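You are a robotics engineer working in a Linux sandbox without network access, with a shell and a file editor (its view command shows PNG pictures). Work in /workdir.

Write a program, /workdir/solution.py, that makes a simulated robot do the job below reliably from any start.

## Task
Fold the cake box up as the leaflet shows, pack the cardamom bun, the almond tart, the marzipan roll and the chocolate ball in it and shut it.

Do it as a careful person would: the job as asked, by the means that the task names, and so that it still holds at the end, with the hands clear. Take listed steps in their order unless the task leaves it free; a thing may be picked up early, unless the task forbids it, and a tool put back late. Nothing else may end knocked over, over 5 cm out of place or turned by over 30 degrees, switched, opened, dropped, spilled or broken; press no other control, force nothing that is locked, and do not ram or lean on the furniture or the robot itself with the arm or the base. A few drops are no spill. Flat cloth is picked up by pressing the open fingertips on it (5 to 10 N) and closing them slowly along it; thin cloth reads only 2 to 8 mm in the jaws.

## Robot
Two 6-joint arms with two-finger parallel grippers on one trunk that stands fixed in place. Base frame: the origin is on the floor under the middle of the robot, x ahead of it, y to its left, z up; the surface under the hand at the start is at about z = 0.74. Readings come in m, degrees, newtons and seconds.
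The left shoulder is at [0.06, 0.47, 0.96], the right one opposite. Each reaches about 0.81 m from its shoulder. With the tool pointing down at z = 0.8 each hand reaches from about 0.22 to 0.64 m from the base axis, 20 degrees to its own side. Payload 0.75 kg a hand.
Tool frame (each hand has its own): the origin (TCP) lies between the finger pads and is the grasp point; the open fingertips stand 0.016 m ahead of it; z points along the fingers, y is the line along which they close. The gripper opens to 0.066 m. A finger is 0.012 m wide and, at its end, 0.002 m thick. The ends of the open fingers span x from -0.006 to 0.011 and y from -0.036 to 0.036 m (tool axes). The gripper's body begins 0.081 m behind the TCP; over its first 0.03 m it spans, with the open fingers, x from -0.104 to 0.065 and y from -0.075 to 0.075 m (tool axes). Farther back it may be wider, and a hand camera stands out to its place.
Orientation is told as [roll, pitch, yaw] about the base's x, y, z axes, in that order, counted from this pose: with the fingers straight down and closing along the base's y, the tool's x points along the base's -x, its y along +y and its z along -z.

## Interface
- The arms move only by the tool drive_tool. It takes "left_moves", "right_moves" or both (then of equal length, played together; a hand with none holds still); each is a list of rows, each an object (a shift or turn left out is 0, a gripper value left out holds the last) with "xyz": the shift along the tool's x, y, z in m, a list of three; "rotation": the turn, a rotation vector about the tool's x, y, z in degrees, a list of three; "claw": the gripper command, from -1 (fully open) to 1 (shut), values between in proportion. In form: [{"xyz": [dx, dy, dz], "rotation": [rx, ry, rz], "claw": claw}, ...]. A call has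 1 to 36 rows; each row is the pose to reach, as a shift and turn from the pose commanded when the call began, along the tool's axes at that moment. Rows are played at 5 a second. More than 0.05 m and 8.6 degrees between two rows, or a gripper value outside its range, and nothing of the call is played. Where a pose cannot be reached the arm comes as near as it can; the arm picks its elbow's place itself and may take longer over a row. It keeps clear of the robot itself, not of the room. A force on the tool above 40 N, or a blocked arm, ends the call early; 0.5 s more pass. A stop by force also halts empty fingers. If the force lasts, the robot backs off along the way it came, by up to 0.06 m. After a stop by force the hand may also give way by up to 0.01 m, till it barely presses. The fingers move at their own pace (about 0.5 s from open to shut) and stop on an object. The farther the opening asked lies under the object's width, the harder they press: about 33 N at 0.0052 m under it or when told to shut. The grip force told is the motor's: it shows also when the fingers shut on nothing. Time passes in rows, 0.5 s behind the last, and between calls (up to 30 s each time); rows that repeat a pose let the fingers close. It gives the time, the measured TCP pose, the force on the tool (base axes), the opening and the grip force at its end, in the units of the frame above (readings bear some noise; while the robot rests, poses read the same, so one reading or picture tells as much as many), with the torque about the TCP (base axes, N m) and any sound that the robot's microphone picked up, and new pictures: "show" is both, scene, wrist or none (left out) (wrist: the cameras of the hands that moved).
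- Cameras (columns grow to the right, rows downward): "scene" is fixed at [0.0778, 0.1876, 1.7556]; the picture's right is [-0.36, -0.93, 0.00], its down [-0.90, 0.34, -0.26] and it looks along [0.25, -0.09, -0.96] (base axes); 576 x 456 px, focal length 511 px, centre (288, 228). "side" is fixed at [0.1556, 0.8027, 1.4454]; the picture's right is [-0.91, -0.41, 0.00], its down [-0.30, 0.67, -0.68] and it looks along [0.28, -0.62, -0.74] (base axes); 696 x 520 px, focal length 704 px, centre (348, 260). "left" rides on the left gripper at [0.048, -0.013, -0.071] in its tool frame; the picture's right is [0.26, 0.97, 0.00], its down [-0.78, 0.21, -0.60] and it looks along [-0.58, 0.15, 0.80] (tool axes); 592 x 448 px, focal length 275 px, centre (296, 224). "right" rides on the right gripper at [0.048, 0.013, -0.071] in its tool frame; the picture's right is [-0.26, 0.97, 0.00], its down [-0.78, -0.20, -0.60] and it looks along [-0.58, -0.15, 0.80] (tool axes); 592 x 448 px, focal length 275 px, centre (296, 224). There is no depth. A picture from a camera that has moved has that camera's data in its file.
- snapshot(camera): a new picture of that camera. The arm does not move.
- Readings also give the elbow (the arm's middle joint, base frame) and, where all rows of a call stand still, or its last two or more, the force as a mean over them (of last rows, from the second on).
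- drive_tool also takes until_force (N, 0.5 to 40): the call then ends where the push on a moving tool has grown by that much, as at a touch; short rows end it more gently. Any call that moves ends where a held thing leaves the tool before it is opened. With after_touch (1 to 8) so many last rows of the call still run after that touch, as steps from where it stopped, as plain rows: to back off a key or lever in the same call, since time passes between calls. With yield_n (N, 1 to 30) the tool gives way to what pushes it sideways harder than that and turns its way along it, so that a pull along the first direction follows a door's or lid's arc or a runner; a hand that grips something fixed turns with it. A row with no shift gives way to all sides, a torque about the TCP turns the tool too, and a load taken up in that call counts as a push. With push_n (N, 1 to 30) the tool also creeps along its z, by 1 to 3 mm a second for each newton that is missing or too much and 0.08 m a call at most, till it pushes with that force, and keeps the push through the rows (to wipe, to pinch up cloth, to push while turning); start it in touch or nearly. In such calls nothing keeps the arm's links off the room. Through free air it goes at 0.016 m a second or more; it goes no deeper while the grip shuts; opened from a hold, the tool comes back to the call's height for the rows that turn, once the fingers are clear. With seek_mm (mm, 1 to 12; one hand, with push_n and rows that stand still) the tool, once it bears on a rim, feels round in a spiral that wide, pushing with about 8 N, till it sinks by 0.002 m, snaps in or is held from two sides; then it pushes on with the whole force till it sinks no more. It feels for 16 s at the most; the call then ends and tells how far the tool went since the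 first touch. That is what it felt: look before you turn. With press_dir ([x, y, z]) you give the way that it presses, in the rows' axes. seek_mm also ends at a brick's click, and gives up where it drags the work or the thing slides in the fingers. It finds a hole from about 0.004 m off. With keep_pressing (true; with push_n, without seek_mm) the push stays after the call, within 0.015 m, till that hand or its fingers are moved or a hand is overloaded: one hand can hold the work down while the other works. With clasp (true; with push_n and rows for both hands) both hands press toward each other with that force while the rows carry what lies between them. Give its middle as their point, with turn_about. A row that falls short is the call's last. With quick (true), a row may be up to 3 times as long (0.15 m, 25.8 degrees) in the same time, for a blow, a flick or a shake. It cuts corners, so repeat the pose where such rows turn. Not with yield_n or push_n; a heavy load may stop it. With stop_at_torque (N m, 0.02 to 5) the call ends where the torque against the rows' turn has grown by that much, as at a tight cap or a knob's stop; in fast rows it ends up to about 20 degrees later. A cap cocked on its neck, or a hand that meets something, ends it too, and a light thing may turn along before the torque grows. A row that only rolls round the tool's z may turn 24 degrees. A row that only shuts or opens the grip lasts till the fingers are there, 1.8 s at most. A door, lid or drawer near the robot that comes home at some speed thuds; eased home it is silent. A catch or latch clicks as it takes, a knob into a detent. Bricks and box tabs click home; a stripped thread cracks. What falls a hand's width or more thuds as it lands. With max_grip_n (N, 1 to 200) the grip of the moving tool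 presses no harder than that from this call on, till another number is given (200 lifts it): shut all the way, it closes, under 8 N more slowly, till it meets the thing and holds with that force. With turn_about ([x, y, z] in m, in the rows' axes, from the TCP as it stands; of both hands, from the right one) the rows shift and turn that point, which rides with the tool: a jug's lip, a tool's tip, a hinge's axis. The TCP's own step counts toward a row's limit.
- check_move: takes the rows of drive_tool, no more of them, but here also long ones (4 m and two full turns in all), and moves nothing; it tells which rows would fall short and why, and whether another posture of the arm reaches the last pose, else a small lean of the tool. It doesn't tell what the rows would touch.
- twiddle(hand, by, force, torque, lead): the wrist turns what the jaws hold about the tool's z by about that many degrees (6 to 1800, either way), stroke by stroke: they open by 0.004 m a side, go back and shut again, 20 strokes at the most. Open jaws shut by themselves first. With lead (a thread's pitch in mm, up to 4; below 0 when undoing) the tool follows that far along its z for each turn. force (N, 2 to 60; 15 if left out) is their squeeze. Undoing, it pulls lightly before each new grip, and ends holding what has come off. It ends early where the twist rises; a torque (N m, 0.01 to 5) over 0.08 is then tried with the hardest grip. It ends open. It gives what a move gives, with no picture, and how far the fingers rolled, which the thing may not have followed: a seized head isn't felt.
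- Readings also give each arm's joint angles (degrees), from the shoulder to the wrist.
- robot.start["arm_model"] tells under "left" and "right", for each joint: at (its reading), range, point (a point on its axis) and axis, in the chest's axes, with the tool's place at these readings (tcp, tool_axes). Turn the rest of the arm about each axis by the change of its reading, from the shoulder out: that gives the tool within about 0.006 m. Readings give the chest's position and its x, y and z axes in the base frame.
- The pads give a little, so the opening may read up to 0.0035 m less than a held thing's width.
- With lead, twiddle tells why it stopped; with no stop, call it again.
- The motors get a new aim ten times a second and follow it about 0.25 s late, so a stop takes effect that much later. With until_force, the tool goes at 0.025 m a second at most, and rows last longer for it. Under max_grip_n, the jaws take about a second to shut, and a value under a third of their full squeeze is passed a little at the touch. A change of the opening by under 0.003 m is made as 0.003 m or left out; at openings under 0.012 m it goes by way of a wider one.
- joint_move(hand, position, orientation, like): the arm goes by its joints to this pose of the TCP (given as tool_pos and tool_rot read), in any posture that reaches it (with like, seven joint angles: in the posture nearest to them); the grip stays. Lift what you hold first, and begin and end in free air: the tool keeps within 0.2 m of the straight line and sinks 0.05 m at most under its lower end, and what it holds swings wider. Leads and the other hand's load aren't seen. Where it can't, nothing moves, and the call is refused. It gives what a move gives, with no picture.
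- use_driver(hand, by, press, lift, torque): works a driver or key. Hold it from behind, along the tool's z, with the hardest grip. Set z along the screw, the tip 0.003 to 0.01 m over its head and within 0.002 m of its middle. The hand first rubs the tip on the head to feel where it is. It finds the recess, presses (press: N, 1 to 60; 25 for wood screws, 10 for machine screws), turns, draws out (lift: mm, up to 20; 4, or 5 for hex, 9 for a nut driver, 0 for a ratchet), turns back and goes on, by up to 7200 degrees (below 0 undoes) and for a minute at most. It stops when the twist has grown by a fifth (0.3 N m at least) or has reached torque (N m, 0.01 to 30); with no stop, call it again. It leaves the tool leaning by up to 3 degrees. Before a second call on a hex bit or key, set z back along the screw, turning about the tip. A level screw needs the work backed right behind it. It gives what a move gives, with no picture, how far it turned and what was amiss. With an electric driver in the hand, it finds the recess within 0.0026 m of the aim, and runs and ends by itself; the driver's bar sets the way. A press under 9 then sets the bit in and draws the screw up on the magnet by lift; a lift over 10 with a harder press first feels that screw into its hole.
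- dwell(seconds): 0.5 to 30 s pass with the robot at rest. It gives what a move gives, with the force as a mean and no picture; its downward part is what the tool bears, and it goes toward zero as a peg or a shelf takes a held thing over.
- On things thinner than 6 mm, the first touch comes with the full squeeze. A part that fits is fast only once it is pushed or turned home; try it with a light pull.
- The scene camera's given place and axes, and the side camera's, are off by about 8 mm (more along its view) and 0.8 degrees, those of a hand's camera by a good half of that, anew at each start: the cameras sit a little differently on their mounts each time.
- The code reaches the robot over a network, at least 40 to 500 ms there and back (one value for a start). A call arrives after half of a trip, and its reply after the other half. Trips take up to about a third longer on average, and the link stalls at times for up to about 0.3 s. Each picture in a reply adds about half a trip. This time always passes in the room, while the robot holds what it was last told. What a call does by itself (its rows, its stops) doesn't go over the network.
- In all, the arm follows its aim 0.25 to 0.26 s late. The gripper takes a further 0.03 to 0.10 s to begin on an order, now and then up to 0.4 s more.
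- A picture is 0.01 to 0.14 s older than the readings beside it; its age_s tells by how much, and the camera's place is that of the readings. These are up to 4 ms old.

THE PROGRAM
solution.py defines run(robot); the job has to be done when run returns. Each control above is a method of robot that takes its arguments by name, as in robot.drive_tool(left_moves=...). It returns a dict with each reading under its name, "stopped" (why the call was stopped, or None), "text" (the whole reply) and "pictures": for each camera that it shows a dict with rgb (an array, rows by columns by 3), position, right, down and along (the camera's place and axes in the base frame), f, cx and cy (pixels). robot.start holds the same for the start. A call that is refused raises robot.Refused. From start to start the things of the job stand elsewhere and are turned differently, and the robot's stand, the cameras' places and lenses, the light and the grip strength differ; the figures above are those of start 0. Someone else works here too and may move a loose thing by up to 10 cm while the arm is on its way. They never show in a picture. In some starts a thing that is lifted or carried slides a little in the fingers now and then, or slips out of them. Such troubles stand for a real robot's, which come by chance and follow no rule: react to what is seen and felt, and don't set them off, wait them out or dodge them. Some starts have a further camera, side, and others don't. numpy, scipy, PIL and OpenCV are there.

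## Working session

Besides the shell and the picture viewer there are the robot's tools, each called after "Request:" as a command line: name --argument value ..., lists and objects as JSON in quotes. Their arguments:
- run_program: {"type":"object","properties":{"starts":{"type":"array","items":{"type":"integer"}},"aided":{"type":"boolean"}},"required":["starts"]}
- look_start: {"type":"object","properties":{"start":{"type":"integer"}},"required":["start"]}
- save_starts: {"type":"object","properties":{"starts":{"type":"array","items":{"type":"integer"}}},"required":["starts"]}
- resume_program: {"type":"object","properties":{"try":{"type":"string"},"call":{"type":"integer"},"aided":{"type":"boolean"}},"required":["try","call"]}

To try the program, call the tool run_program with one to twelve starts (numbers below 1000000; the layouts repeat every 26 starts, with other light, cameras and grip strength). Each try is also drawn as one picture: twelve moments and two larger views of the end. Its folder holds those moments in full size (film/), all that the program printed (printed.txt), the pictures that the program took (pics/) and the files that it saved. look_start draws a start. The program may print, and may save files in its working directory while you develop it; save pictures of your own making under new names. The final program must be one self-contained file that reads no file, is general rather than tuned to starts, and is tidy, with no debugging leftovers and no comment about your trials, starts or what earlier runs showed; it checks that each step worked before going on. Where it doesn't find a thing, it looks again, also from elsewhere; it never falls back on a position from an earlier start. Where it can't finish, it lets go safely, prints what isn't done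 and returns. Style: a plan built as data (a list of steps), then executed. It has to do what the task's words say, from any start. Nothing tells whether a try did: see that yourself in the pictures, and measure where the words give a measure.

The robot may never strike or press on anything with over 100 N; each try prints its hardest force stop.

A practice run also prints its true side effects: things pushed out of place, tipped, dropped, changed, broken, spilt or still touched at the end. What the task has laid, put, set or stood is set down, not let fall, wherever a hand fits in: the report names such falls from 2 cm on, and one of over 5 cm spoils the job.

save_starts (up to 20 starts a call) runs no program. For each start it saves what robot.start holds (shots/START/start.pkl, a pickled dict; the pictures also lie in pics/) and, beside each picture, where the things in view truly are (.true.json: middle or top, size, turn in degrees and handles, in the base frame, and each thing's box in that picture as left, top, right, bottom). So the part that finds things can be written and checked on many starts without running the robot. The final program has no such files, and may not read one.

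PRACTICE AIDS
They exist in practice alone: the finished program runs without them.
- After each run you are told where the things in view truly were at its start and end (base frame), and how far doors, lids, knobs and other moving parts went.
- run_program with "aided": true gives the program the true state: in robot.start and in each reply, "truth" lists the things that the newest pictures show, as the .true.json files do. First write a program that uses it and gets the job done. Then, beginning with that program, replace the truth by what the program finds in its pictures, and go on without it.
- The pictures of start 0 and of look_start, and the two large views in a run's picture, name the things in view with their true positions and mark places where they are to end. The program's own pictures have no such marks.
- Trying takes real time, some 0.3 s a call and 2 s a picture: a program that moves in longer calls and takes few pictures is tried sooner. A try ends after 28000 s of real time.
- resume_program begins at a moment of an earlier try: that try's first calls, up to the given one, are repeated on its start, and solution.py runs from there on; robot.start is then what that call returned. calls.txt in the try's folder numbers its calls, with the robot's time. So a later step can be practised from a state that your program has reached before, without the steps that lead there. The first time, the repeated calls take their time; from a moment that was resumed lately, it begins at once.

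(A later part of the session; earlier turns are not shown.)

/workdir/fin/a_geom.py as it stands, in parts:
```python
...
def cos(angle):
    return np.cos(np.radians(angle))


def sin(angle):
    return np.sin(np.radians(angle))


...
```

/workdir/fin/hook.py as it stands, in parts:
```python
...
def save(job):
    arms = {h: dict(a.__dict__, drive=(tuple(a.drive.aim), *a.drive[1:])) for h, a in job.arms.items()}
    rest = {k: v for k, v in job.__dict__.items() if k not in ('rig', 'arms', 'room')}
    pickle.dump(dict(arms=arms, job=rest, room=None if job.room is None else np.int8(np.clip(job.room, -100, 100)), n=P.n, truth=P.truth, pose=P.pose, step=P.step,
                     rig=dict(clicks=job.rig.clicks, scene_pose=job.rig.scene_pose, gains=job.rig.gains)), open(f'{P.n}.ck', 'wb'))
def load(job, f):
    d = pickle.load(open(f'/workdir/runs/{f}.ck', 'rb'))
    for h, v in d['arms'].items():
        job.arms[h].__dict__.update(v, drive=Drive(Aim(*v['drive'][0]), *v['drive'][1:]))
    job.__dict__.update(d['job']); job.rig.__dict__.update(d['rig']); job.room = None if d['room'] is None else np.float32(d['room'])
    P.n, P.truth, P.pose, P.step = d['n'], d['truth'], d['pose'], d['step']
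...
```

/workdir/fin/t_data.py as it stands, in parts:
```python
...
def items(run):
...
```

```bash
cd /workdir; grep -E '^---|^STOP|^===|^TEXT|^SHORT|^GLANCE|^CAKE' runs/076_start48/log.txt | cut -c1-190 | head -70; grep -n -E 'press_ridge|build' runs/076_start48/log.txt | cut -c1-170 | head -40
```

```text
=== STEP 14 roll the inner wall over and click it home 1776 t1544
GLANCE l 1779 t1547 332 110 -5 d -0.2 0.9 0.0 fw42 iw16 f60 rs88 rfe84 rbe80 rw88 ls88 lfe84 lbe74(+7) lw90 
--- carry<roll_front 1791 t1557 333 107 -5 d 0.6 -2.3 0.2 fw42 iw16 f60 rs88 rfe84 rbe80 rw88(-3) ls88 lfe84 lbe74(+8) lw90 
GLANCE l 1794 t1562 333 107 -5 d -0.3 -2.9 -0.4 fw42 iw16 f60 rs88 rfe84 rbe80 rw88(-3) ls88 lfe84 lbe74(+8) lw90 
--- survey<roll_front 1840 t1618 332 108 -5 d 0.5 -0.8 0.1 fw90 iw178(+3) f60 rs90 rfe90(-3) rbe80 rw88(-5) ls90 lfe90(-3) lbe74(-74) lw90(-3) 
GLANCE r 1846 t1630 332 108 -5 d 0.5 -0.8 0.1 fw90 iw178(+3) f60 rs90 rfe90(-3) rbe80 rw88(-5) ls90 lfe90(-3) lbe74(-74) lw90(-3) 
GLANCE r 1860 t1639 333 110 -5 d 0.3 -3.0 0.1 fw90 iw178(+3) f60 rs90 rfe90(-3) rbe80 rw88(-5) ls90 lfe90(-3) lbe74(-74) lw90(-3) 
GLANCE r 1874 t1647 333 111 -5 d -0.1 -3.2 0.0 fw90 iw178(+3) f60 rs90 rfe90(-3) rbe80 rw88(-5) ls90 lfe90(-3) lbe74(-74) lw90(-3) 
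GLANCE r 1888 t1656 333 111 -5 d -0.1 -3.2 0.0 fw90 iw178(+3) f60 rs90 rfe90(-3) rbe80 rw88(-5) ls90 lfe90(-3) lbe74(-74) lw90(-3) 
--- survey<press_ridge 1906 t1674 333 110 -5 d 0.4 0.1 -0.0 fw90(-3) iw178(+4) f60 rs90 rfe90(-3) rbe80 rw88(-5) ls90 lfe90 lbe74(-74) lw90(-3) 
GLANCE r 1912 t1685 333 110 -5 d 0.4 0.1 -0.0 fw90(-3) iw178(+4) f60 rs90 rfe90(-3) rbe80 rw88(-5) ls90 lfe90 lbe74(-74) lw90(-3) 
GLANCE r 1924 t1692 333 111 -4 d 0.4 -0.7 -0.1 fw90(-3) iw177(+4) f60 rs90 rfe90(-3) rbe80 rw88(-5) ls90 lfe90 lbe74(-74) lw90(-3) 
GLANCE r 1940 t1702 333 111 -4 d 0.4 -0.9 -0.1 fw90(-3) iw177(+4) f60 rs90 rfe90(-3) rbe80 rw88(-5) ls90 lfe90 lbe74(-74) lw90(-3) 
GLANCE r 1954 t1711 333 111 -4 d 0.2 -0.9 -0.1 fw90(-3) iw177(+5) f60 rs90 rfe90(-3) rbe80 rw88(-5) ls90 lfe90 lbe74(-74) lw90(-3) 
--- survey<press_ridge 1970 t1728 333 112 -4 d 0.6 1.7 -0.1 fw90(-5) iw176(+5) f60 rs90 rfe90(-6) rbe80(+3) rw88(-5) ls90 lfe90(-6) lbe74(-74) lw90 
GLANCE r 1976 t1740 333 112 -4 d 0.6 1.7 -0.1 fw90(-5) iw176(+5) f60 rs90 rfe90(-6) rbe80(+3) rw88(-5) ls90 lfe90(-6) lbe74(-74) lw90 
GLANCE r 1990 t1748 334 113 -4 d -0.2 0.1 -0.2 fw90(-5) iw176(+6) f60 rs90 rfe90(-6) rbe80(+3) rw88(-5) ls90 lfe90(-6) lbe74(-74) lw90 
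GLANCE r 2006 t1758 334 114 -4 d -0.4 -0.3 -0.3 fw90(-5) iw176(+6) f60 rs90 rfe90(-6) rbe80(+3) rw88(-5) ls90 lfe90(-6) lbe74(-74) lw90 
GLANCE r 2020 t1766 335 114 -4 d -0.6 -0.3 -0.3 fw90(-4) iw176(+6) f60 rs90 rfe90(-6) rbe80(+3) rw88(-5) ls90 lfe90(-6) lbe74(-74) lw90 
--- survey<press_ridge 2038 t1785 334 114 -4 d 0.6 2.7 -0.0 fw90(-6) iw175(+6) f60(+3) rs90 rfe90(-6) rbe80(+4) rw88(-5) ls90 lfe90(-6) lbe74(-74) lw90 
GLANCE r 2044 t1795 334 114 -4 d 0.6 2.7 -0.0 fw90(-6) iw175(+6) f60(+3) rs90 rfe90(-6) rbe80(+4) rw88(-5) ls90 lfe90(-6) lbe74(-74) lw90 
GLANCE r 2056 t1803 335 115 -4 d 0.2 1.7 0.0 fw90(-6) iw175(+6) f60(+3) rs90 rfe90(-6) rbe80(+4) rw88(-5) ls90 lfe90(-6) lbe74(-74) lw90 
GLANCE r 2070 t1812 335 116 -4 d -0.4 0.7 -0.0 fw89(-6) iw174(+6) f60(+3) rs90 rfe90(-6) rbe80(+4) rw88(-5) ls90 lfe90(-6) lbe74(-74) lw90 
GLANCE r 2084 t1820 336 116 -4 d -1.0 -0.1 -0.1 fw89(-6) iw174(+7) f60(+3) rs90 rfe90(-6) rbe80(+4) rw88(-5) ls90 lfe90(-6) lbe74(-74) lw90 
--- survey<press_ridge 2104 t1839 336 116 -4 d 0.4 1.3 0.0 fw89(-4) iw174(+4) f60 rs90 rfe90(-6) rbe80(+4) rw88(-5) ls90 lfe90(-6) lbe74(-74) lw90 
GLANCE r 2110 t1851 336 116 -4 d 0.4 1.3 0.0 fw89(-4) iw174(+4) f60 rs90 rfe90(-6) rbe80(+4) rw88(-5) ls90 lfe90(-6) lbe74(-74) lw90 
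GLANCE r 2126 t1860 336 117 -4 d 0.4 0.9 0.1 fw89(-4) iw173(+5) f60 rs90 rfe90(-6) rbe80(+4) rw88(-5) ls90 lfe90(-6) lbe74(-74) lw90 
--- FAILED 2140 Moved the box has been moved glance<land<press_ridge<lock_front<run
--- survey<run 2148 t1883 336 122 -5 d -1.5 -24.0 0.2 fw51(+33) iw117(+60) f60 rs88 rfe86 rbe80(+4) rw88(-5) ls88 lfe86(-3) lbe74(-74) lw90(-3) 
=== end None 2148 t1883 336 122 -5 d -1.5 -24.0 0.2 fw51(+33) iw117(+60) f60 rs88 rfe86 rbe80(+4) rw88(-5) ls88 lfe86(-3) lbe74(-74) lw90(-3) 
=== STEP 15 raise the back wall and lid 2148 t1883
GLANCE r 2154 t1893 336 122 -5 d -1.5 -24.0 0.2 fw51(+33) iw117(+60) f60 rs88 rfe86 rbe80(+4) rw88(-5) ls88 lfe86(-3) lbe74(-74) lw90(-3) 
--- look_at_lid<hoist_lid 2178 t1919 337 124 -5 d -0.7 2.8 0.2 fw49(+35) iw117(+59) bw0(+3) l0(-3) f60 rs88 rfe85 rbe80(+4) rw88(-4) ls88 lfe86(-3) lbe74(-74) lw90(-5) 
GLANCE r 2186 t1928 337 123 -5 d -0.7 3.0 0.2 fw49(+35) iw117(+59) bw0(+3) l0(-3) f60 rs88 rfe85 rbe80(+4) rw88(-4) ls88 lfe86(-3) lbe74(-74) lw90(-5) 
--- look_at_lid<hoist_lid 2216 t1958 339 130 -5 d -0.5 0.3 0.2 fw49(+36) iw112(+64) bw22 l0(+3) f60 rs83(+5) rfe81 rbe81 rw88(-3) ls83(+5) lfe81 lbe83(-83) lw90(-5) 
--- look_at_lid<push_lid_up 2230 t1981 339 129 -5 d -0.4 0.6 -0.1 fw49(+36) iw112(+64) bw40 f59 rs83(+5) rfe81 rbe81 rw88 ls83(+5) lfe81 lbe83(-83) lw90(-3) 
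=== end None 2232 t1984 339 129 -5 d -0.4 0.6 -0.1 fw49(+36) iw112(+64) bw40 f59 rs83(+5) rfe81 rbe81 rw88 ls83(+5) lfe81 lbe83(-83) lw90(-3) 
=== STEP 16 pack the cardamom bun 2232 t1984
--- FAILED 2238 Moved the box has been moved glance<carry<place<pack<run
--- survey<run 2242 t1996 339 130 -5 d 0.3 -0.4 -0.4 fw49 iw112(+64) bw40(+67) l0(+60) f59 rs83(-3) rfe81(-32) rbe81 rw88 ls83 lfe81(-34) lbe83(-83) lw90(-16) 
GLANCE l 2245 t2000 339 130 -5 d -2.0 3.9 0.1 fw49 iw112(+64) bw40(+67) l0(+60) f59 rs83(-3) rfe81(-32) rbe81 rw88 ls83 lfe81(-34) lbe83(-83) lw90(-16) 
--- carry<place 2257 t2011 333 105 -5 d -1.0 6.4 0.1 fw48(-9) iw112(-20) bw38(+69) l0(+65) f59(-18) rs88 rfe85(-45) rbe83 rw88(-25) ls83 lfe81(-38) lbe83(-82) lw90 
CAKE 2260 bun scene 220 match 0.57 368 -140 0 err -1.0 1.0 -163.0 local 58 -248 17 tilt 0
CAKE 2260 tart scene 220 match 0.49 316 -253 100.0 err 0.0 0.0 -79.0 local 15 -364 17 tilt 0
CAKE 2260 roll scene 220 match 0.63 400 -231 110.0 err 1.0 -2.0 -68.0 local 96 -333 16 tilt 2
CAKE 2260 ball scene 220 match 0.72 289 -162 0 err 1.0 0.0 -163.0 local -20 -276 19 tilt 0
CAKE 2263 bun right 170 match 0.76 368 -142 0 err -1.0 -0.5 -163.0 local 58 -248 17 tilt 0
CAKE 2268 bun right 24 match 0.82 369 -142 0 err 0.0 -0.5 -163.0 local 58 -248 17 tilt 0
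GLANCE r 2280 t2047 333 105 -5 d -1.0 6.4 0.1 fw48(-9) iw112(-20) bw38(+69) l-0(+65) f59(-18) rs88 rfe85(-45) rbe83 rw88(-25) ls83 lfe81(-38) lbe83(-82) lw89 
CAKE 2289 bun right 45 match 0.69 359 143 0 err -0.2 0.2 -135.0 local 24 34 16 tilt 0
=== end None 2289 t2055 333 104 -5 d -0.9 7.3 0.2 fw48(-9) iw112(-20) bw38(+69) l-0(+65) f59(-18) rs88 rfe85(-44) rbe83 rw88(-25) ls83 lfe81(-38) lbe83(-82) lw89 
=== STEP 17 pack the almond tart 2289 t2055
CAKE 2294 tart right 170 match 0.78 315 -252 100.0 err -1.0 0.5 -79.0 local 15 -364 17 tilt 0
CAKE 2299 tart right 24 match 0.81 317 -252 100.0 err 1.0 0.5 -79.0 local 15 -364 17 tilt 0
--- FAILED 2311 Moved the box has been moved glance<pack<run<run<<module>
--- survey<run 2327 t2114 333 104 -5 d 2.4 5.6 -1.2 fw48(-9) iw112(-20) bw38(+69) l-0(+66) f59(-18) rs88 rfe85(-44) rbe83 rw88(-25) ls83 lfe81(-39) lbe83(-82) lw89 
CAKE 2332 tart right 170 match 0.89 312 -254 100.0 err -1.0 0.5 -80.0 local 18 -364 17 tilt 0
CAKE 2337 tart right 24 match 0.83 313 -254 100.0 err -0.0 0.5 -80.0 local 18 -364 17 tilt 0
--- FAILED 2349 Moved the box has been moved glance<pack<run<run<<module>
TEXT 2361 ['heard: thud']
--- survey<run 2365 t2182 333 104 -5 d 2.2 2.6 -0.7 fw48(-10) iw112(-22) bw38(+69) l-0(+66) f59(-17) rs88 rfe85(-44) rbe83 rw88(-25) ls83 lfe81(-39) lbe83(-82) lw89 
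CAKE 2370 tart right 170 match 0.87 313 -254 100.0 err -1.0 0.5 -79.0 local 16 -361 17 tilt 0
CAKE 2375 tart right 24 match 0.82 314 -254 100.0 err -0.0 0.5 -79.0 local 16 -361 17 tilt 0
--- FAILED 2385 Failed it slipped from the fingers pack<run<run<<module><_run_code
--- survey<run 2393 t2235 333 104 -5 d 2.6 1.6 -0.7 fw48(-3) iw112(-22) bw38(+66) l-0(+68) f59(-15) rs88 rfe85(-38) rbe83 rw88(-25) ls83 lfe81(-39) lbe83(-82) lw89(-6) 
CAKE 2398 tart right 170 match 0.79 314 -252 100.0 err -1.0 0.5 -82.0 local 16 -358 17 tilt 0
CAKE 2403 tart right 24 match 0.79 315 -252 95.0 err -0.0 0.5 -82.0 local 16 -358 17 tilt 0
--- FAILED 2415 Moved the box has been moved glance<pack<run<run<<module>
TEXT 2427 ['heard: thud']
--- survey<run 2431 t2301 333 104 -5 d 2.8 2.3 -0.7 fw48(-4) iw112(-4) bw38(+67) l-0(+68) f59(-17) rs88 rfe85(-40) rbe83 rw88(-25) ls83 lfe81(-40) lbe83(-82) lw89(-7) 
18:  1800 build<hold_down l 1565.8 [-17.0 44.7 1.0] e 3.0 -0.3 -2.0 / 0.1 -0.6 -1.2 ff 0 0 -14 F -1 -1 12 b 9 w 0.0 24.9
19:  1802 build<hold_down l 1567.0 [-17.1 45.0 0.9] e 2.9 -0.0 -2.1 / 0.4 -0.9 -1.9 ff 0 0 -20 F -1 -2 17 b 15 w 0.0 24.2
20:  1804 build<hold_down l 1568.1 [-17.1 44.9 0.8] e 2.9 -0.1 -2.2 / 0.5 -1.3 -2.3 ff 0 0 -24 F 4 -6 23 b 25 w 0.0 24.2
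21:  1806 build<hold_down l 1569.2 [-17.2 45.1 0.9] e 2.8 0.1 -2.1 / 0.7 -1.3 -2.3 ff 0 0 -21 F -1 -5 16 b 18 w 0.0 24.5
45:  1848 land<press_ridge r 1631.8 [-3.1 -74.6 65.8] e -3.1 -1.4 -1.2 / -0.5 0.1 0.1 ff 0 0 0 F 2 4 4 b 0 w 0.0 26.1
46:  1850 land<press_ridge r 1633.1 [-2.7 -72.5 57.3] e -2.7 0.7 0.3 / -0.1 0.1 0.4 ff 0 0 0 F -1 -4 8 b 3 w 0.0 25.8
47:  1852 build<press_ridge r 1634.2 [-2.6 -72.6 57.3] e -2.6 0.6 0.3 / -0.3 -0.4 0.7 ff 0 0 -8 F 3 8 15 b 14 w 0.0 25.4
48:  1854 build<press_ridge r 1635.3 [-2.5 -74.7 57.3] e -2.5 -1.5 0.3 / -0.7 -0.9 1.2 ff 0 0 -13 F 1 5 19 b 23 w 0.0 26.5
49:  1856 lift<press_ridge r 1637.1 [-3.6 -72.6 103.2] e -3.6 0.6 -3.8 / -0.7 0.3 0.3 ff 0 0 0 F -1 0 -7 b -2 w 0.0 25.0
54:  1862 land<press_ridge r 1640.3 [-46.9 -72.5 66.0] e -1.9 0.7 -1.0 / -0.1 -0.2 -0.0 ff 0 0 0 F 1 3 5 b 1 w 0.0 25.7
55:  1864 land<press_ridge r 1641.6 [-48.5 -72.0 57.6] e -3.5 1.2 0.6 / -0.1 0.0 0.5 ff 0 0 0 F -0 0 7 b 2 w 0.0 25.5
56:  1866 build<press_ridge r 1642.7 [-48.4 -72.3 57.6] e -3.4 0.9 0.6 / -0.1 -0.2 0.6 ff 0 0 -8 F 3 12 13 b 13 w 0.0 26.1
57:  1868 build<press_ridge r 1643.8 [-48.5 -75.2 57.3] e -3.5 -2.0 0.3 / -0.3 -0.6 1.1 ff 0 0 -14 F 3 11 19 b 24 w 0.0 25.7
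58:  1870 lift<press_ridge r 1645.6 [-47.1 -71.7 106.9] e -2.1 1.5 -0.1 / -0.2 0.0 0.3 ff 0 0 0 F 1 1 -8 b -2 w 0.0 26.4
63:  1876 land<press_ridge r 1649.0 [45.4 -73.0 65.9] e 0.4 0.2 -1.1 / 0.1 0.1 0.2 ff 0 0 0 F 3 3 5 b 1 w 0.0 26.0
64:  1878 land<press_ridge r 1650.4 [46.4 -73.5 56.8] e 1.4 -0.3 -0.2 / 0.2 -0.0 -0.1 ff 0 0 0 F 2 3 6 b 2 w 0.0 26.0
65:  1880 build<press_ridge r 1651.5 [46.5 -73.7 56.8] e 1.5 -0.5 -0.2 / -0.0 -0.3 0.2 ff 0 0 -8 F 4 9 12 b 10 w 0.0 25.3
66:  1882 build<press_ridge r 1652.6 [46.7 -77.2 56.5] e 1.7 -4.0 -0.5 / -0.9 -1.2 1.1 ff 0 0 -14 F 4 9 19 b 23 w 0.0 25.5
67:  1884 lift<press_ridge r 1654.3 [45.2 -74.4 104.6] e 0.2 -1.2 -2.4 / -0.0 0.1 -0.4 ff 0 0 0 F -0 -1 -8 b -4 w 0.0 26.4
72:  1890 land<press_ridge r 1657.5 [-1.4 -73.1 66.6] e -1.4 0.1 -0.4 / 0.3 0.0 -0.0 ff 0 0 0 F 1 4 5 b 0 w 0.0 25.9
73:  1892 land<press_ridge r 1658.8 [-1.3 -73.3 57.6] e -1.3 -0.1 0.6 / 0.2 -0.0 -0.2 ff 0 0 0 F 1 2 4 b -0 w 0.0 26.3
74:  1894 build<press_ridge r 1660.0 [-1.4 -74.9 56.8] e -1.4 -1.7 -0.2 / -0.3 -0.4 0.5 ff 0 0 -8 F -3 -4 12 b 6 w 0.0 25.5
75:  1896 build<press_ridge r 1661.1 [-1.0 -76.9 56.9] e -1.0 -3.7 -0.1 / -0.9 -0.8 1.2 ff 0 0 -14 F 1 4 18 b 19 w 0.0 25.8
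76:  1898 build<press_ridge r 1662.2 [-1.0 -78.3 56.8] e -1.0 -5.1 -0.2 / -1.4 -1.2 1.6 ff 0 0 -20 F 4 11 24 b 29 w 0.0 25.7
77:  1900 lift<press_ridge r 1663.9 [-3.3 -75.0 106.3] e -3.3 -1.8 -0.7 / -0.3 0.3 0.2 ff 0 0 0 F -1 -1 -7 b -2 w 0.0 25.9
81:--- survey<press_ridge 1906 t1674 333 110 -5 d 0.4 0.1 -0.0 fw90(-3) iw178(+4) f60 rs90 rfe90(-3) rbe80 rw88(-5) ls90 lfe90 lbe74(-74) lw90(-3) 
87:  1914 land<press_ridge r 1686.3 [-2.2 -72.4 65.0] e -2.2 0.8 -2.0 / -0.3 0.1 0.2 ff 0 0 0 F 2 3 4 b -0 w 0.0 25.8
88:  1916 land<press_ridge r 1687.6 [-1.9 -71.6 58.9] e -1.9 1.6 1.9 / -0.0 -0.1 0.3 ff 0 0 0 F 1 1 10 b 5 w 0.0 25.4
89:  1918 build<press_ridge r 1688.7 [-1.8 -71.8 58.9] e -1.8 1.4 1.9 / 0.1 -0.4 0.7 ff 0 0 -8 F 4 11 16 b 17 w 0.0 25.5
90:  1920 lift<press_ridge r 1690.4 [-3.1 -75.4 103.9] e -3.1 -2.2 -3.1 / -0.5 0.1 0.4 ff 0 0 0 F -1 -1 -8 b -3 w 0.0 26.0
95:  1926 land<press_ridge r 1693.7 [-46.6 -74.5 66.6] e -1.6 -1.3 -0.4 / 0.2 0.0 0.2 ff 0 0 0 F 1 4 4 b -0 w 0.0 25.9
96:  1928 land<press_ridge r 1695.0 [-46.5 -74.2 57.4] e -1.5 -1.0 0.4 / 0.1 0.0 0.1 ff 0 0 0 F -1 -3 7 b 1 w 0.0 25.8
97:  1930 build<press_ridge r 1696.1 [-46.2 -74.8 57.4] e -1.2 -1.6 0.4 / -0.2 -0.2 0.4 ff 0 0 -8 F -3 -3 12 b 7 w 0.0 25.6
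98:  1932 build<press_ridge r 1697.2 [-46.2 -76.4 57.5] e -1.2 -3.2 0.5 / -0.7 -0.7 0.9 ff 0 0 -14 F 2 5 18 b 19 w 0.0 25.5
99:  1934 build<press_ridge r 1698.4 [-46.3 -77.1 57.2] e -1.3 -3.9 0.2 / -1.0 -0.9 1.2 ff 0 0 -17 F 2 6 23 b 25 w 0.0 25.7
100:  1936 lift<press_ridge r 1700.1 [-47.9 -73.7 106.2] e -2.9 -0.5 -0.8 / -0.5 0.3 0.3 ff 0 0 0 F -2 -1 -8 b -3 w 0.0 25.3
105:  1942 land<press_ridge r 1703.7 [45.5 -72.8 66.7] e 0.5 0.4 -0.3 / 0.2 0.1 -0.1 ff 0 0 0 F 3 3 5 b 1 w 0.0 26.0
106:  1944 land<press_ridge r 1705.1 [45.6 -72.6 58.4] e 0.6 0.6 1.4 / 0.2 -0.0 -0.1 ff 0 0 0 F 3 3 6 b 2 w 0.0 26.3
107:  1946 build<press_ridge r 1706.2 [45.7 -73.1 58.2] e 0.7 0.1 1.2 / -0.2 -0.7 0.5 ff 0 0 -8 F 3 7 15 b 13 w 0.0 25.2
108:  1948 build<press_ridge r 1707.4 [46.0 -75.8 57.8] e 1.0 -2.6 0.8 / -0.7 -1.0 1.0 ff 0 0 -14 F 4 10 21 b 25 w 0.0 25.7
```

View /workdir/runs/076_start48/film.png

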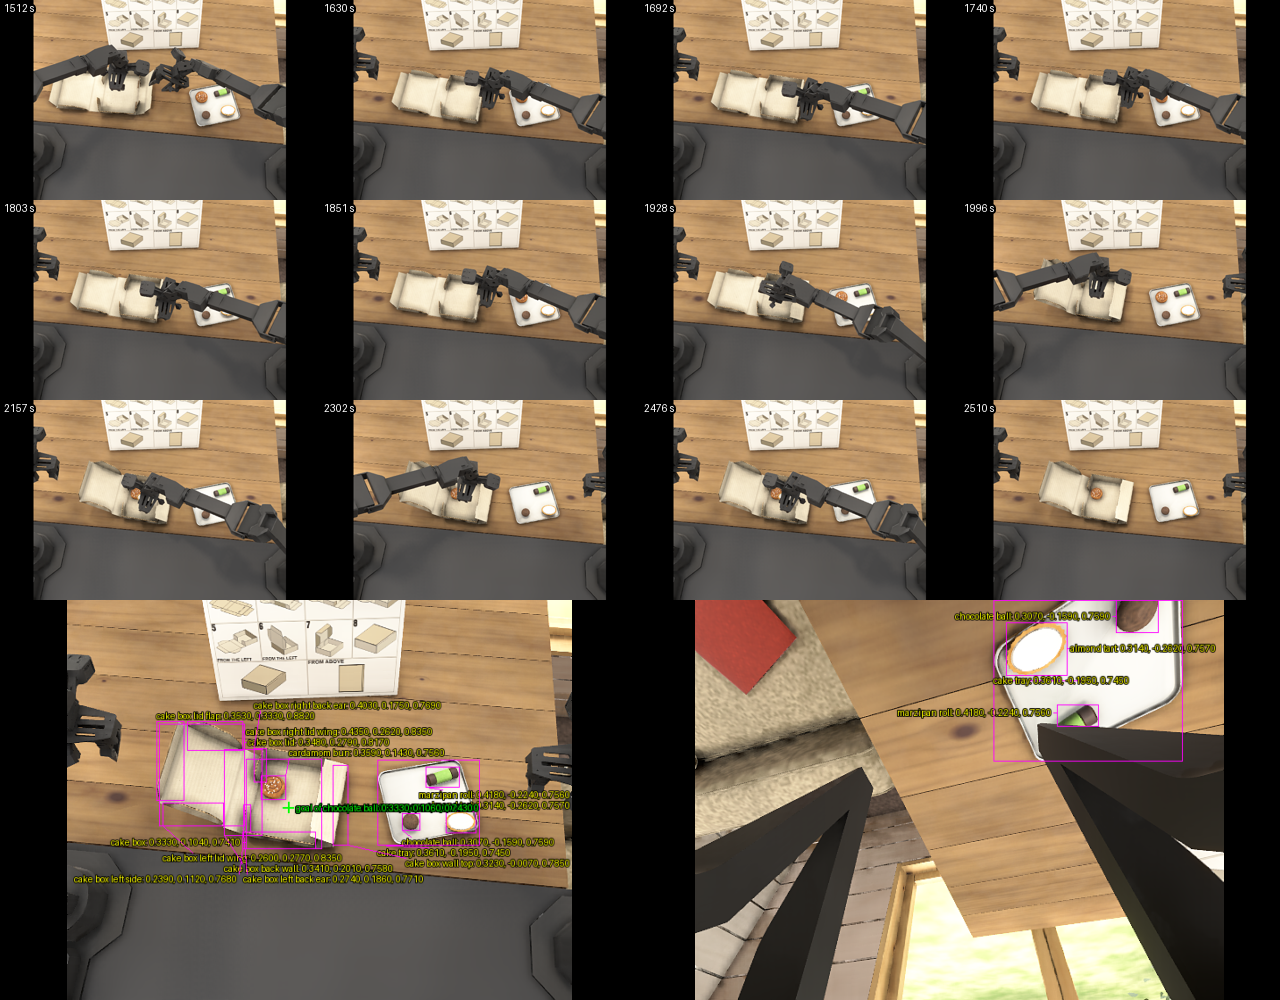

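```bash
cd /workdir && grep -n -i -B14 -A4 'click' runs/065_start45/log.txt | sed -E "s/ +/ /g" | cut -c1-230 | head -50; grep -n -A22 'def ridge' dev/prim4.py | head -40
```

```text
1:TEXT ['heard: click, click']
2---- 1253 ridge 90 80 99 | 89 90 90 90 | [ -1. -79. 56.] 0.0/18 [-4. -5. 19.] box [335. 111.] -5 3
3---- 1256 off 90 80 99 | 89 90 90 90 | [ -1. -75. 136.] 0.0/18 [-2. -1. -7.] box [335. 111.] -5 
4-STOP stopped in row 2 (left hand): the force on the tool passed i
5-STOP stopped in row 3 (left hand): the force on the tool passed i
39:def ridge(b,u=-5):
40-    unpress(b,'left',.09); b.refit('scene'); tell(b,'unanchored')
41-    for x,az,a in ((60,-90,20),(65,-115,25),(70,-125,30),(75,-135,30),(75,-110,35)):
42-        p=b.W(x,-76.5-u,59.5); R=b.B@lean(az,a,180)
43-        try: b.jgo(left=(p+[0,0,.03],R,0)); b.go(left=[(p+[0,0,.008],R)],free=True,hold=1,show='wrist'); break
44-        except ValueError as e: log('---',x,az,a,str(e)[:150])
45-    b.go(left=[(p,R)],vel=.004)
46-    for n in (8,14,20,26,32):
47-        b.go(left=[(p-[0,0,n/10000],R,None,b.B@[0,.15*n,-n])],hold=3,show='wrist'); tell(b,f'press{n} {borne(b.arm["left"]):.0f}','left')
48-    b.save(str(b.n),True); b.go(left=[(p,R),(p+[0,0,.05],R)],hold=1,show='wrist'); tell(b,'unpressed')
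49-    p,R=b.arm['right'].des; b.go(right=[(p,R,.014),(p,R,.022)],hold=3,show='wrist',max_grip_n=200); tell(b,'open'); b.save(str(b.n),True)
50-
51-def unstraddle(b):
52-    p,R=b.arm['right'].des; b.go(right=[(p,R,.014),(p,R,.022)],hold=3,show='wrist',max_grip_n=200); tell(b,'open')
53-    b.go(right=[(p,R,.04),(p+[0,0,.1],R)],hold=3,show='wrist'); tell(b,'up'); unpress(b,'left',.09); b.refit('scene'); tell(b,'free')
```

```bash
cd /workdir && sed -n 22,40p runs/076_start48/log.txt | cut -c1-170; python3 - <<'E'
import pickle,glob
for f in ['076_start48/1840','076_start48/1906','076_start48/2104']:
    d=pickle.load(open(f'runs/{f}.ck','rb'))
    print(f,{k[9:]:(v.get('now'),) for k,v in d['truth'].items() if any(x in k for x in('front wall','wall top','inner'))})
print([ (k,v) for k,v in d['truth'].items() if 'inner' in k or 'wall top' in k])
E
```

```text
  1810 travel<roll_front r 1579.2 [-51.0 -163.5 106.4] e -1.0 1.1 -2.0 / -0.5 -0.3 0.4 ff 0 0 0 F 2 1 5 b 3 w 0.0 25.5
  1812 roll_front<lock_front r 1580.7 [-50.9 -164.6 45.1] e -0.9 -0.0 -3.3 / -0.1 -0.2 0.1 ff 0 0 0 F 3 2 4 b -1 w 0.0 26.0
  1814 roll_front<lock_front r 1585.4 [-55.5 -61.7 76.9] e -5.5 -1.8 -4.7 / -1.1 0.4 0.3 ff -0 3 -3 F -5 -18 3 b -3 w 0.0 25.5
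  1816 roll_front<lock_front r 1587.7 [-53.1 -47.5 62.6] e -2.8 -1.9 -1.2 / -1.0 -0.5 1.0 ff -0 0 -4 F -6 -13 6 b 1 w 37.4 1.1
  1818 roll_front<lock_front r 1590.0 [-50.8 -40.6 42.6] e -0.5 -2.4 -0.3 / -1.1 -0.3 0.6 ff 0 -0 -4 F -5 -14 6 b -0 w 41.6 0.6
  1820 roll_front<lock_front r 1592.4 [-51.1 -47.5 13.4] e -1.1 -3.5 -5.2 / -1.4 -0.1 -0.0 ff 0 -1 -8 F -5 -12 7 b 1 w 35.5 2.4
  1822 roll_front<lock_front r 1594.3 [-50.9 -47.5 11.6] e -0.9 1.5 1.6 / 0.2 -0.3 0.3 ff 0 0 -3 F -5 -13 6 b -0 w 32.0 1.1
  1824 roll_front<lock_front r 1596.0 [-50.9 -49.5 11.6] e -0.9 4.7 1.5 / 0.6 -0.3 0.3 ff 0 0 -1 F 6 25 2 b 9 w 24.6 12.4
  1826 roll_front<lock_front r 1597.8 [-51.0 -55.9 12.4] e -0.9 4.5 2.3 / 0.6 -0.4 0.5 ff 0 0 0 F 2 17 -5 b 3 w 18.2 18.1
  1828 roll_front<lock_front r 1599.5 [-50.8 -65.4 12.3] e -0.8 2.9 2.3 / 0.2 -0.4 0.6 ff 0 0 0 F 4 23 -5 b 5 w 8.3 24.8
  1830 roll_front<lock_front r 1602.6 [-48.7 -54.3 109.9] e 1.4 -2.0 0.2 / -0.7 -0.2 0.4 ff 0 0 0 F -1 -5 -6 b -2 w 40.3 0.0
  1832 lift<roll_front l 1604.5 [-19.3 47.0 94.7] e 0.7 2.0 1.7 / 0.1 0.1 0.2 ff 0 0 0 F -1 1 -9 b -2 w 0.0 23.9
  1836 travel<park r 1612.4 [9.1 -456.0 242.1] e -1.0 -1.0 2.1 / 0.6 -0.4 0.0 ff 0 0 0 F 9 7 4 b 7 w 65.9 0.0
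  1838 travel<look l 1617.5 [2.5 -16.0 131.9] e 2.5 4.0 1.9 / 1.0 -1.1 0.9 ff 0 0 0 F -11 13 -1 b -6 w 65.9 0.1
  FIT 1840 ['l', 's'] 10 match 0.65 1.3 3.7 0.8 cpu 0.8
  FIT 1840 ['l', 's'] 30 match 0.39 0.2 5.4 0.7 cpu 0.7
  FIT 1840 ['l', 's'] 10 match 0.72 0.5 3.3 0.7 cpu 0.8
--- survey<roll_front 1840 t1618 332 108 -5 d 0.5 -0.8 0.1 fw90 iw178(+3) f60 rs90 rfe90(-3) rbe80 rw88(-5) ls90 lfe90(-3) lbe74(-74) lw90(-3) 
  1842 travel<park l 1626.2 [-57.7 314.8 241.8] e 0.2 5.8 1.8 / -0.6 -0.5 1.1 ff 0 0 0 F 12 -3 2 b 5 w 65.9 0.1
076_start48/1840 {'front wall': (89.8,), 'wall top': (69.6,), 'inner wall': (108.8,)}
076_start48/1906 {'front wall': (89.7,), 'wall top': (70.1,), 'inner wall': (107.4,)}
076_start48/2104 {'front wall': (89.3,), 'wall top': (71.8,), 'inner wall': (101.7,)}
[('cake box wall top', {'name': 'cake box wall top', 'centre': [0.331, 0.042, 0.796], 'moves': 'turns', 'axis': [-1.0, 0.07, 0.0], 'pivot': [0.331, 0.039, 0.794], 'now': 71.8, 'shut_open': [90.0, 0.0]}), ('cake box inner wall', {'name': 'cake box inner wall', 'centre': [0.331, 0.049, 0.771], 'handles': [[0.332, 0.051, 0.753]], 'moves': 'turns', 'axis': [-1.0, 0.07, 0.0], 'pivot': [0.331, 0.046, 0.797], 'now': 101.7, 'shut_open': [90.0, 0.0]})]
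```

```bash
cd /workdir && awk '$1>=2333 && $1<=2392 && $1+0==$1' runs/076_start48/log.txt | cut -c1-150 | sed -E 's/ +/ /g; s/ff 0 0 0 //' ; grep -E 'TEXT|STOP' runs/076_start48/log.txt | cut -c1-200; ls runs/076_start48/pics | sed -n '1,400p' | grep -E '23(3|4|5|6|7|8)' | grep png | tr '\n' ' '; grep -rn -A14 'def ridge2\|def press_ridge\|def click' dev/*.py | head -30 | cut -c1-200
```

```text
 2336 travel<pack r 2142.7 [16.2 -359.8 56.6] e 0.3 0.9 -0.4 / -0.0 0.1 0.2 F 1 1 6 b -2 w 65.9 0.0
 2339 pack<run r 2144.4 [16.8 -359.9 34.7] e 0.3 0.7 0.7 / -0.0 -0.0 0.1 F 3 2 6 b -2 w 65.9 0.1
 2341 pack<run r 2146.1 [16.7 -359.4 13.5] e 0.3 1.2 1.5 / 0.0 -0.1 0.1 F 1 -1 13 b 4 w 65.9 0.0
 2343 pack<run r 2150.9 [16.3 -359.8 10.0] e -0.1 0.7 -2.0 / 0.2 -0.0 0.1 F -0 0 4 b -5 w 35.5 3.6
 2345 pack<run r 2152.6 [17.0 -358.3 82.6] e 0.6 2.3 0.6 / 0.5 -0.2 0.4 F -2 -1 -9 b -1 w 35.5 3.5
 2347 pack<run r 2157.1 [-21.7 -13.1 79.3] e 0.1 -1.0 -5.2 / -1.0 -0.3 0.4 F -7 -22 1 b -5 w 35.5 3.5
 2351 pack<run r 2161.8 [17.9 -358.3 87.5] e 1.5 2.3 3.0 / 0.6 -0.5 -0.1 F 9 7 -5 b 3 w 35.5 3.5
 2353 set_down<pack r 2163.7 [17.3 -360.4 27.8] e 0.8 0.2 0.8 / 0.3 -0.1 -0.4 F 3 1 6 b -2 w 35.5 3.7
 2355 set_down<pack r 2165.2 [16.8 -360.7 12.4] e 0.4 -0.1 0.4 / 0.3 -0.1 -0.6 F 3 1 6 b -1 w 35.5 3.0
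 2357 set_down<pack r 2166.8 [16.2 -361.5 11.2] e -0.2 -0.9 -0.8 / 0.2 -0.1 -0.4 F -3 -2 4 b -7 w 44.5 0.0
 2359 set_down<pack r 2169.3 [18.2 -367.9 117.9] e -0.2 -0.8 2.1 / 0.7 -0.4 0.2 F -1 1 -9 b -0 w 44.5 0.7
 2361 travel<park r 2175.6 [15.9 -461.9 242.2] e 0.4 -1.2 2.2 / 0.7 -0.5 -0.1 F 0 -0 -8 b 2 w 65.6 0.0
 2363 travel<look l 2181.7 [-5.3 -24.0 128.8] e -5.3 -4.0 -1.2 / 0.3 -0.5 -0.4 F -9 12 1 b -4 w 65.9 0.1
 2367 travel<park l 2189.8 [-66.3 309.7 241.9] e 0.7 1.5 1.9 / -1.0 0.2 0.3 F 13 -3 1 b 4 w 65.9 0.0
 2369 travel<overlook r 2196.8 [18.4 -305.9 174.6] e -2.6 1.1 -2.6 / 0.1 0.1 0.1 F 2 1 5 b -3 w 65.6 0.0
 2374 travel<pack r 2210.2 [14.2 -357.0 55.9] e 0.3 0.7 -1.1 / 0.0 0.2 -0.1 F 2 2 6 b -2 w 65.6 0.0
 2377 pack<run r 2211.9 [13.7 -357.6 33.6] e -0.7 -0.1 -0.4 / -0.1 0.2 -0.1 F 1 1 5 b -3 w 65.6 0.1
 2379 pack<run r 2213.7 [14.5 -356.8 13.4] e 0.1 0.8 1.4 / 0.3 -0.0 -0.0 F 2 -1 10 b 2 w 65.6 0.5
 2381 pack<run r 2216.4 [11.7 -356.7 12.9] e -2.6 0.9 0.9 / 0.1 0.5 -0.5 F -3 -2 14 b 3 w 45.4 3.1
 2383 pack<run r 2218.1 [15.3 -356.2 83.9] e 1.0 1.4 1.9 / 0.3 -0.3 0.2 F -2 1 -9 b -0 w 30.4 0.1
 2385 pack<run r 2222.4 [-19.9 -12.2 80.8] e 1.8 -0.1 -3.7 / -0.8 -0.4 -0.0 F -8 -22 0 b -6 w 0.0 13.0
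 2387 let_go<run r 2225.2 [-21.1 -22.2 171.6] e 1.5 -1.6 -6.4 / -0.7 -0.2 -0.1 F -0 -3 -7 b -3 w 14.1 0.0
 2389 travel<park r 2229.3 [9.0 -460.5 242.1] e -2.5 -2.8 2.1 / 0.5 -0.7 -0.1 F 9 7 2 b 4 w 65.9 0.1
 2391 travel<look l 2235.2 [-4.4 -24.5 130.1] e -4.4 -4.5 0.1 / 0.2 -0.4 -0.3 F -6 9 0 b -4 w 65.9 0.2
TEXT 2361 ['heard: thud']
TEXT 2427 ['heard: thud']
TEXT 2465 ['heard: thud']
2331_scene.png 2334_right.png 2339_right.png 2350_right.png 2351_scene.png 2360_right.png 2365_right.png 2370_right.png 2381_right.png 2382_scene.png 
```

```bash
cd /workdir && grep -E 'pack<run r|set_down' runs/076_start48/log.txt | awk '{print $1, $(NF-1), $NF, $5,$6,$7}' | tr '\n' ';' | cut -c1-2600; python3 - <<'E'
from PIL import Image
import glob
fs=[f for f in sorted(glob.glob('runs/076_start48/pics/*right.png'))]
print([f[-14:-10] for f in fs[-24:]])
sel=['2339','2350','2381','2312']
ims=[Image.open(f'runs/076_start48/pics/{s}_right.png') for s in sel if glob.glob(f'runs/076_start48/pics/{s}_right.png')]
W=Image.new('RGB',(592*2,448*((len(ims)+1)//2)))
for i,m in enumerate(ims): W.paste(m,(592*(i%2),448*(i//2)))
W.save('v/a.png')
E
```

```text
2270 65.9 0.0 [57.9 -247.6 33.5];2272 65.9 0.0 [58.8 -249.1 11.9];2274 44.8 3.8 [59.0 -248.8 9.7];2276 44.8 3.5 [60.2 -246.2 83.6];2278 44.8 3.9 [23.7 32.4 78.7];2282 44.8 3.9 [23.7 31.5 22.7];2284 44.8 3.5 [24.3 34.0 9.8];2286 53.8 0.0 [24.4 34.1 8.2];2288 53.8 0.1 [17.7 25.4 109.0];2301 65.6 0.0 [13.5 -360.8 34.3];2303 65.6 0.0 [13.0 -361.3 11.3];2305 37.8 2.1 [12.3 -361.9 10.3];2307 37.1 1.9 [15.4 -361.2 82.4];2309 37.1 2.4 [-21.1 -14.2 78.1];2313 37.1 2.4 [13.7 -358.1 88.5];2315 37.1 2.0 [13.3 -360.9 26.1];2317 37.1 2.2 [12.1 -361.9 11.4];2319 46.1 0.1 [12.4 -361.3 11.1];2321 46.1 0.1 [17.9 -367.8 118.2];2339 65.9 0.1 [16.8 -359.9 34.7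];2341 65.9 0.0 [16.7 -359.4 13.5];2343 35.5 3.6 [16.3 -359.8 10.0];2345 35.5 3.5 [17.0 -358.3 82.6];2347 35.5 3.5 [-21.7 -13.1 79.3];2351 35.5 3.5 [17.9 -358.3 87.5];2353 35.5 3.7 [17.3 -360.4 27.8];2355 35.5 3.0 [16.8 -360.7 12.4];2357 44.5 0.0 [16.2 -361.5 11.2];2359 44.5 0.7 [18.2 -367.9 117.9];2377 65.6 0.1 [13.7 -357.6 33.6];2379 65.6 0.5 [14.5 -356.8 13.4];2381 45.4 3.1 [11.7 -356.7 12.9];2383 30.4 0.1 [15.3 -356.2 83.9];2385 0.0 13.0 [-19.9 -12.2 80.8];2405 65.9 0.1 [13.6 -354.5 34.4];2407 65.9 0.2 [13.6 -353.9 11.4];2409 39.4 7.2 [10.7 -355.2 9.8];2411 32.6 10.9 [15.3 -354.2 85.3];2413 33.3 5.1 [-20.4 -15.4 78.1];2417 33.3 5.2 [15.7 -351.8 87.0];2419 33.3 5.7 [13.8 -354.9 26.1];2421 33.3 4.9 [13.6 -355.3 11.5];2423 42.2 0.6 [13.9 -354.1 11.6];2425 42.2 0.2 [18.0 -360.9 118.9];2443 65.9 0.0 [17.8 -359.6 33.4];2445 65.9 0.1 [16.3 -359.7 11.5];2447 38.7 2.2 [16.4 -359.4 11.2];2449 33.6 4.7 [19.9 -359.4 85.8];2451 33.3 4.5 [-22.4 -13.7 79.8];2455 33.3 4.4 [18.9 -358.0 89.1];2457 33.3 4.4 [18.2 -360.2 29.0];2459 33.6 4.5 [17.2 -361.0 13.5];2461 42.9 0.8 [18.1 -361.0 13.4];2463 42.6 0.2 [20.2 -366.4 118.5];2481 65.6 0.0 [18.1 -362.9 33.7];2483 65.6 0.1 [17.9 -361.9 12.6];2485 39.0 1.3 [17.1 -363.9 10.5];2487 35.5 2.3 [18.4 -362.4 84.4];2489 35.5 2.5 [-19.5 -13.8 80.1];2493 35.5 2.3 [20.4 -362.3 87.3];2495 35.5 2.7 [19.2 -364.3 26.7];2497 35.5 2.3 [18.9 -364.3 13.7];2499 44.5 0.0 [19.0 -364.2 13.7];2501 44.5 0.1 [20.8 -370.4 119.0];2519 65.6 0.1 [15.4 -366.4 33.4];2521 65.6 0.0 [15.3 -365.2 12.1];2523 38.7 1.4 [15.0 -366.4 11.1];2525 35.5 2.9 [17.2 -364.4 84.1];2527 35.5 2.7 [-18.9 -14.4 81.3];2531 35.5 2.3 [17.6 -364.9 86.7];2533 35.5 2.9 [16.9 -366.6 27.4];2535 35.5 3.1 [15.2 -366.3 13.5];2537 44.5 0.1 [14.6 -366.6 13.0];2539 44.5 0.0 [18.1 -373.1 120.3];
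['2334', '2339', '2350', '2360', '2365', '2370', '2381', '2403', '2408', '2419', '2441', '2446', '2469', '2474', '2485', '2507', '2512', '2523', '2545', '2550', '2561', '2583', '2588', '2599']
```

View /workdir/v/a.png

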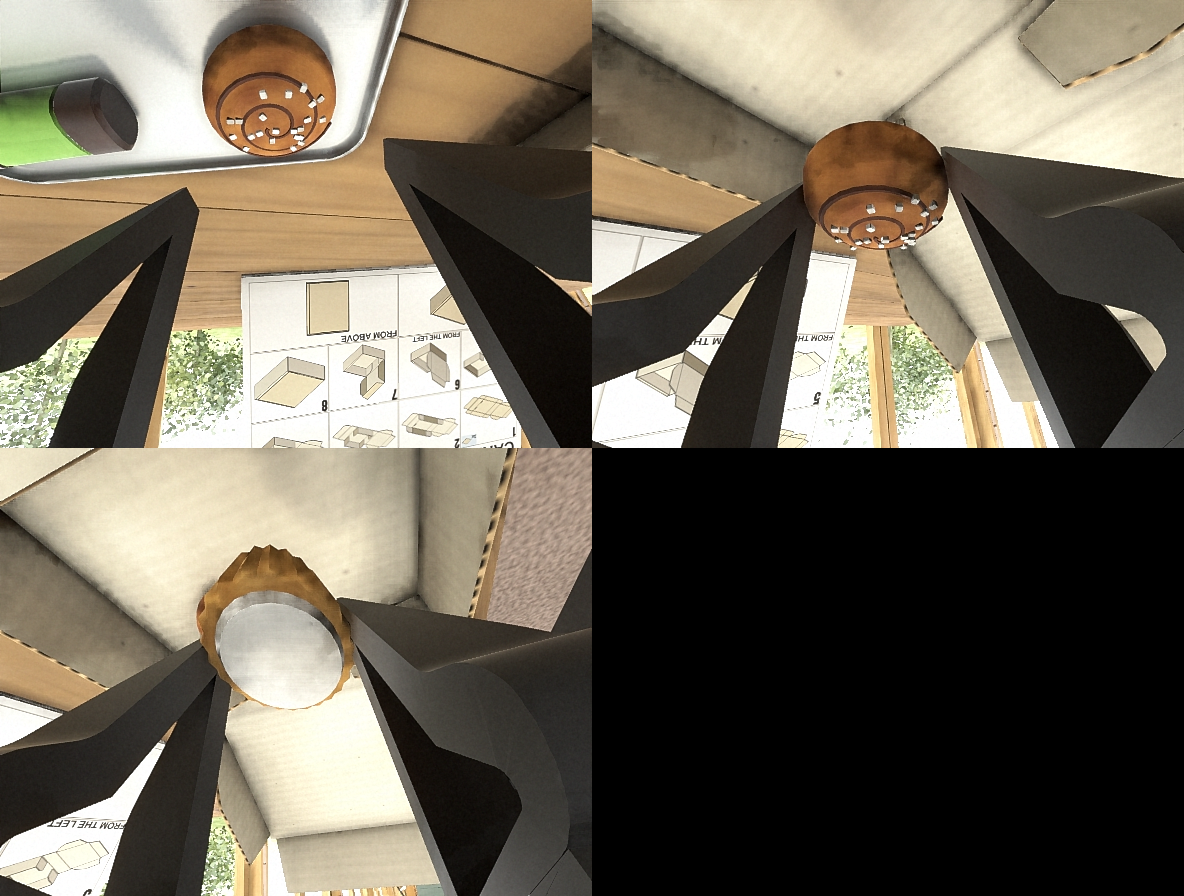

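```bash
cd /workdir && python3 - <<'E'
import json,glob,numpy as np
rows=[];seen=set()
for f in sorted(glob.glob('shots/*/pics/*scene*.true.json')):
    s=int(f.split('/')[1])%26
    if s in seen: continue
    d=json.load(open(f)); T=d if isinstance(d,list) else d.get('things',d.get('truth'))
    T={t['name']:t for t in T}
    if 'cake tray' not in T: continue
    seen.add(s); tr=T['cake tray']; a=np.radians(tr['yaw']); R=np.array([[np.cos(a),-np.sin(a)],[np.sin(a),np.cos(a)]])
    o=[]
    for n in ('cardamom bun','almond tart','marzipan roll','chocolate ball'):
        if n in T:
            p=1000*(np.array(T[n]['centre'][:2])-tr['centre'][:2])@R; o.append('%s(%3.0f %3.0f %4.0f)'%(n.split()[1][0:2],*p,(T[n]['yaw']-tr['yaw']+90)%180-90))
    if len(seen)<=26: print(s,tr['centre'][:2],tr['yaw'],*o)
print(tr.get('size'),[(n,T[n].get('size')) for n in ('cardamom bun','almond tart','marzipan roll','chocolate ball')])
E
```

```text
0 [0.452, -0.149] -157.0 bu(-41 -47    0) ta( 43  45   84) ro(-43  47  -85) ba( 43 -50    0)
1 [0.455, -0.321] -13.0 bu(-39 -47    0) ta( 43  45   84) ro(-44  46  -85) ba( 43 -50    0)
10 [0.474, -0.295] 98.0 bu(-40 -47    0) ta( 44  45   84) ro(-43  46  -85) ba( 42 -50    0)
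12 [0.449, -0.21] 18.0 bu(-40 -47    0) ta( 43  45   84) ro(-43  46  -85) ba( 42 -51    0)
13 [0.413, -0.151] -104.0 bu(-40 -47    0) ta( 42  45   84) ro(-43  46  -85) ba( 42 -50    0)
14 [0.425, -0.167] -120.0 bu(-40 -46    0) ta( 43  45   84) ro(-43  47  -85) ba( 43 -50    0)
15 [0.436, -0.254] -5.0 bu(-40 -47    0) ta( 43  45   84) ro(-43  46  -85) ba( 43 -50    0)
17 [0.418, -0.149] 176.0 bu(-40 -47    0) ta( 43  45   84) ro(-43  46  -85) ba( 44 -49    0)
19 [0.367, -0.235] 47.0 bu(-41 -47    0) ta( 43  44   84) ro(-44  45  -85) ba( 43 -50    0)
2 [0.459, -0.251] -89.0 bu(-40 -47    0) ta( 43  45   84) ro(-44  46  -85) ba( 43 -50    0)
20 [0.474, -0.232] 178.0 bu(-40 -47    0) ta( 43  45   84) ro(-44  46  -85) ba( 43 -51    0)
21 [0.344, -0.204] 23.0 bu(-41 -47    0) ta( 43  45   84) ro(-44  46  -85) ba( 43 -51    0)
22 [0.344, -0.198] -163.0 bu(-41 -47    0) ta( 43  44   84) ro(-44  46  -85) ba( 43 -51    0)
23 [0.361, -0.132] 160.0 bu(-39 -47    0) ta( 43  45   84) ro(-43  46  -85) ba( 44 -50    0)
24 [0.402, -0.197] 175.0 bu(-40 -48    0) ta( 43  45   84) ro(-43  45  -85) ba( 44 -50    0)
25 [0.446, -0.227] 96.0 bu(-39 -47    0) ta( 43  45   84) ro(-43  46  -85) ba( 43 -50    0)
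3 [0.46, -0.217] -41.0 bu(-40 -47    0) ta( 43  45   84) ro(-44  46  -85) ba( 43 -50    0)
4 [0.444, -0.19] 22.0 bu(-40 -46    0) ta( 43  45   84) ro(-44  47  -85) ba( 43 -50    0)
5 [0.428, -0.162] -127.0 bu(-39 -47    0) ta( 43  46   84) ro(-44  46  -85) ba( 44 -50    0)
7 [0.42, -0.175] -122.0 bu(-40 -47    0) ta( 44  45   84) ro(-43  46  -85) ba( 43 -50    0)
8 [0.377, -0.229] -96.0 bu(-40 -47    0) ta( 43  45   84) ro(-44  46  -85) ba( 43 -50    0)
9 [0.318, -0.272] 22.0 bu(-40 -48    0) ta( 43  45   84) ro(-44  46  -85) ba( 43 -50    0)
[0.17, 0.19, 0.01] [('cardamom bun', [0.054, 0.054, 0.026]), ('almond tart', [0.063, 0.045, 0.026]), ('marzipan roll', [0.068, 0.026, 0.023]), ('chocolate ball', [0.035, 0.035, 0.03])]
```

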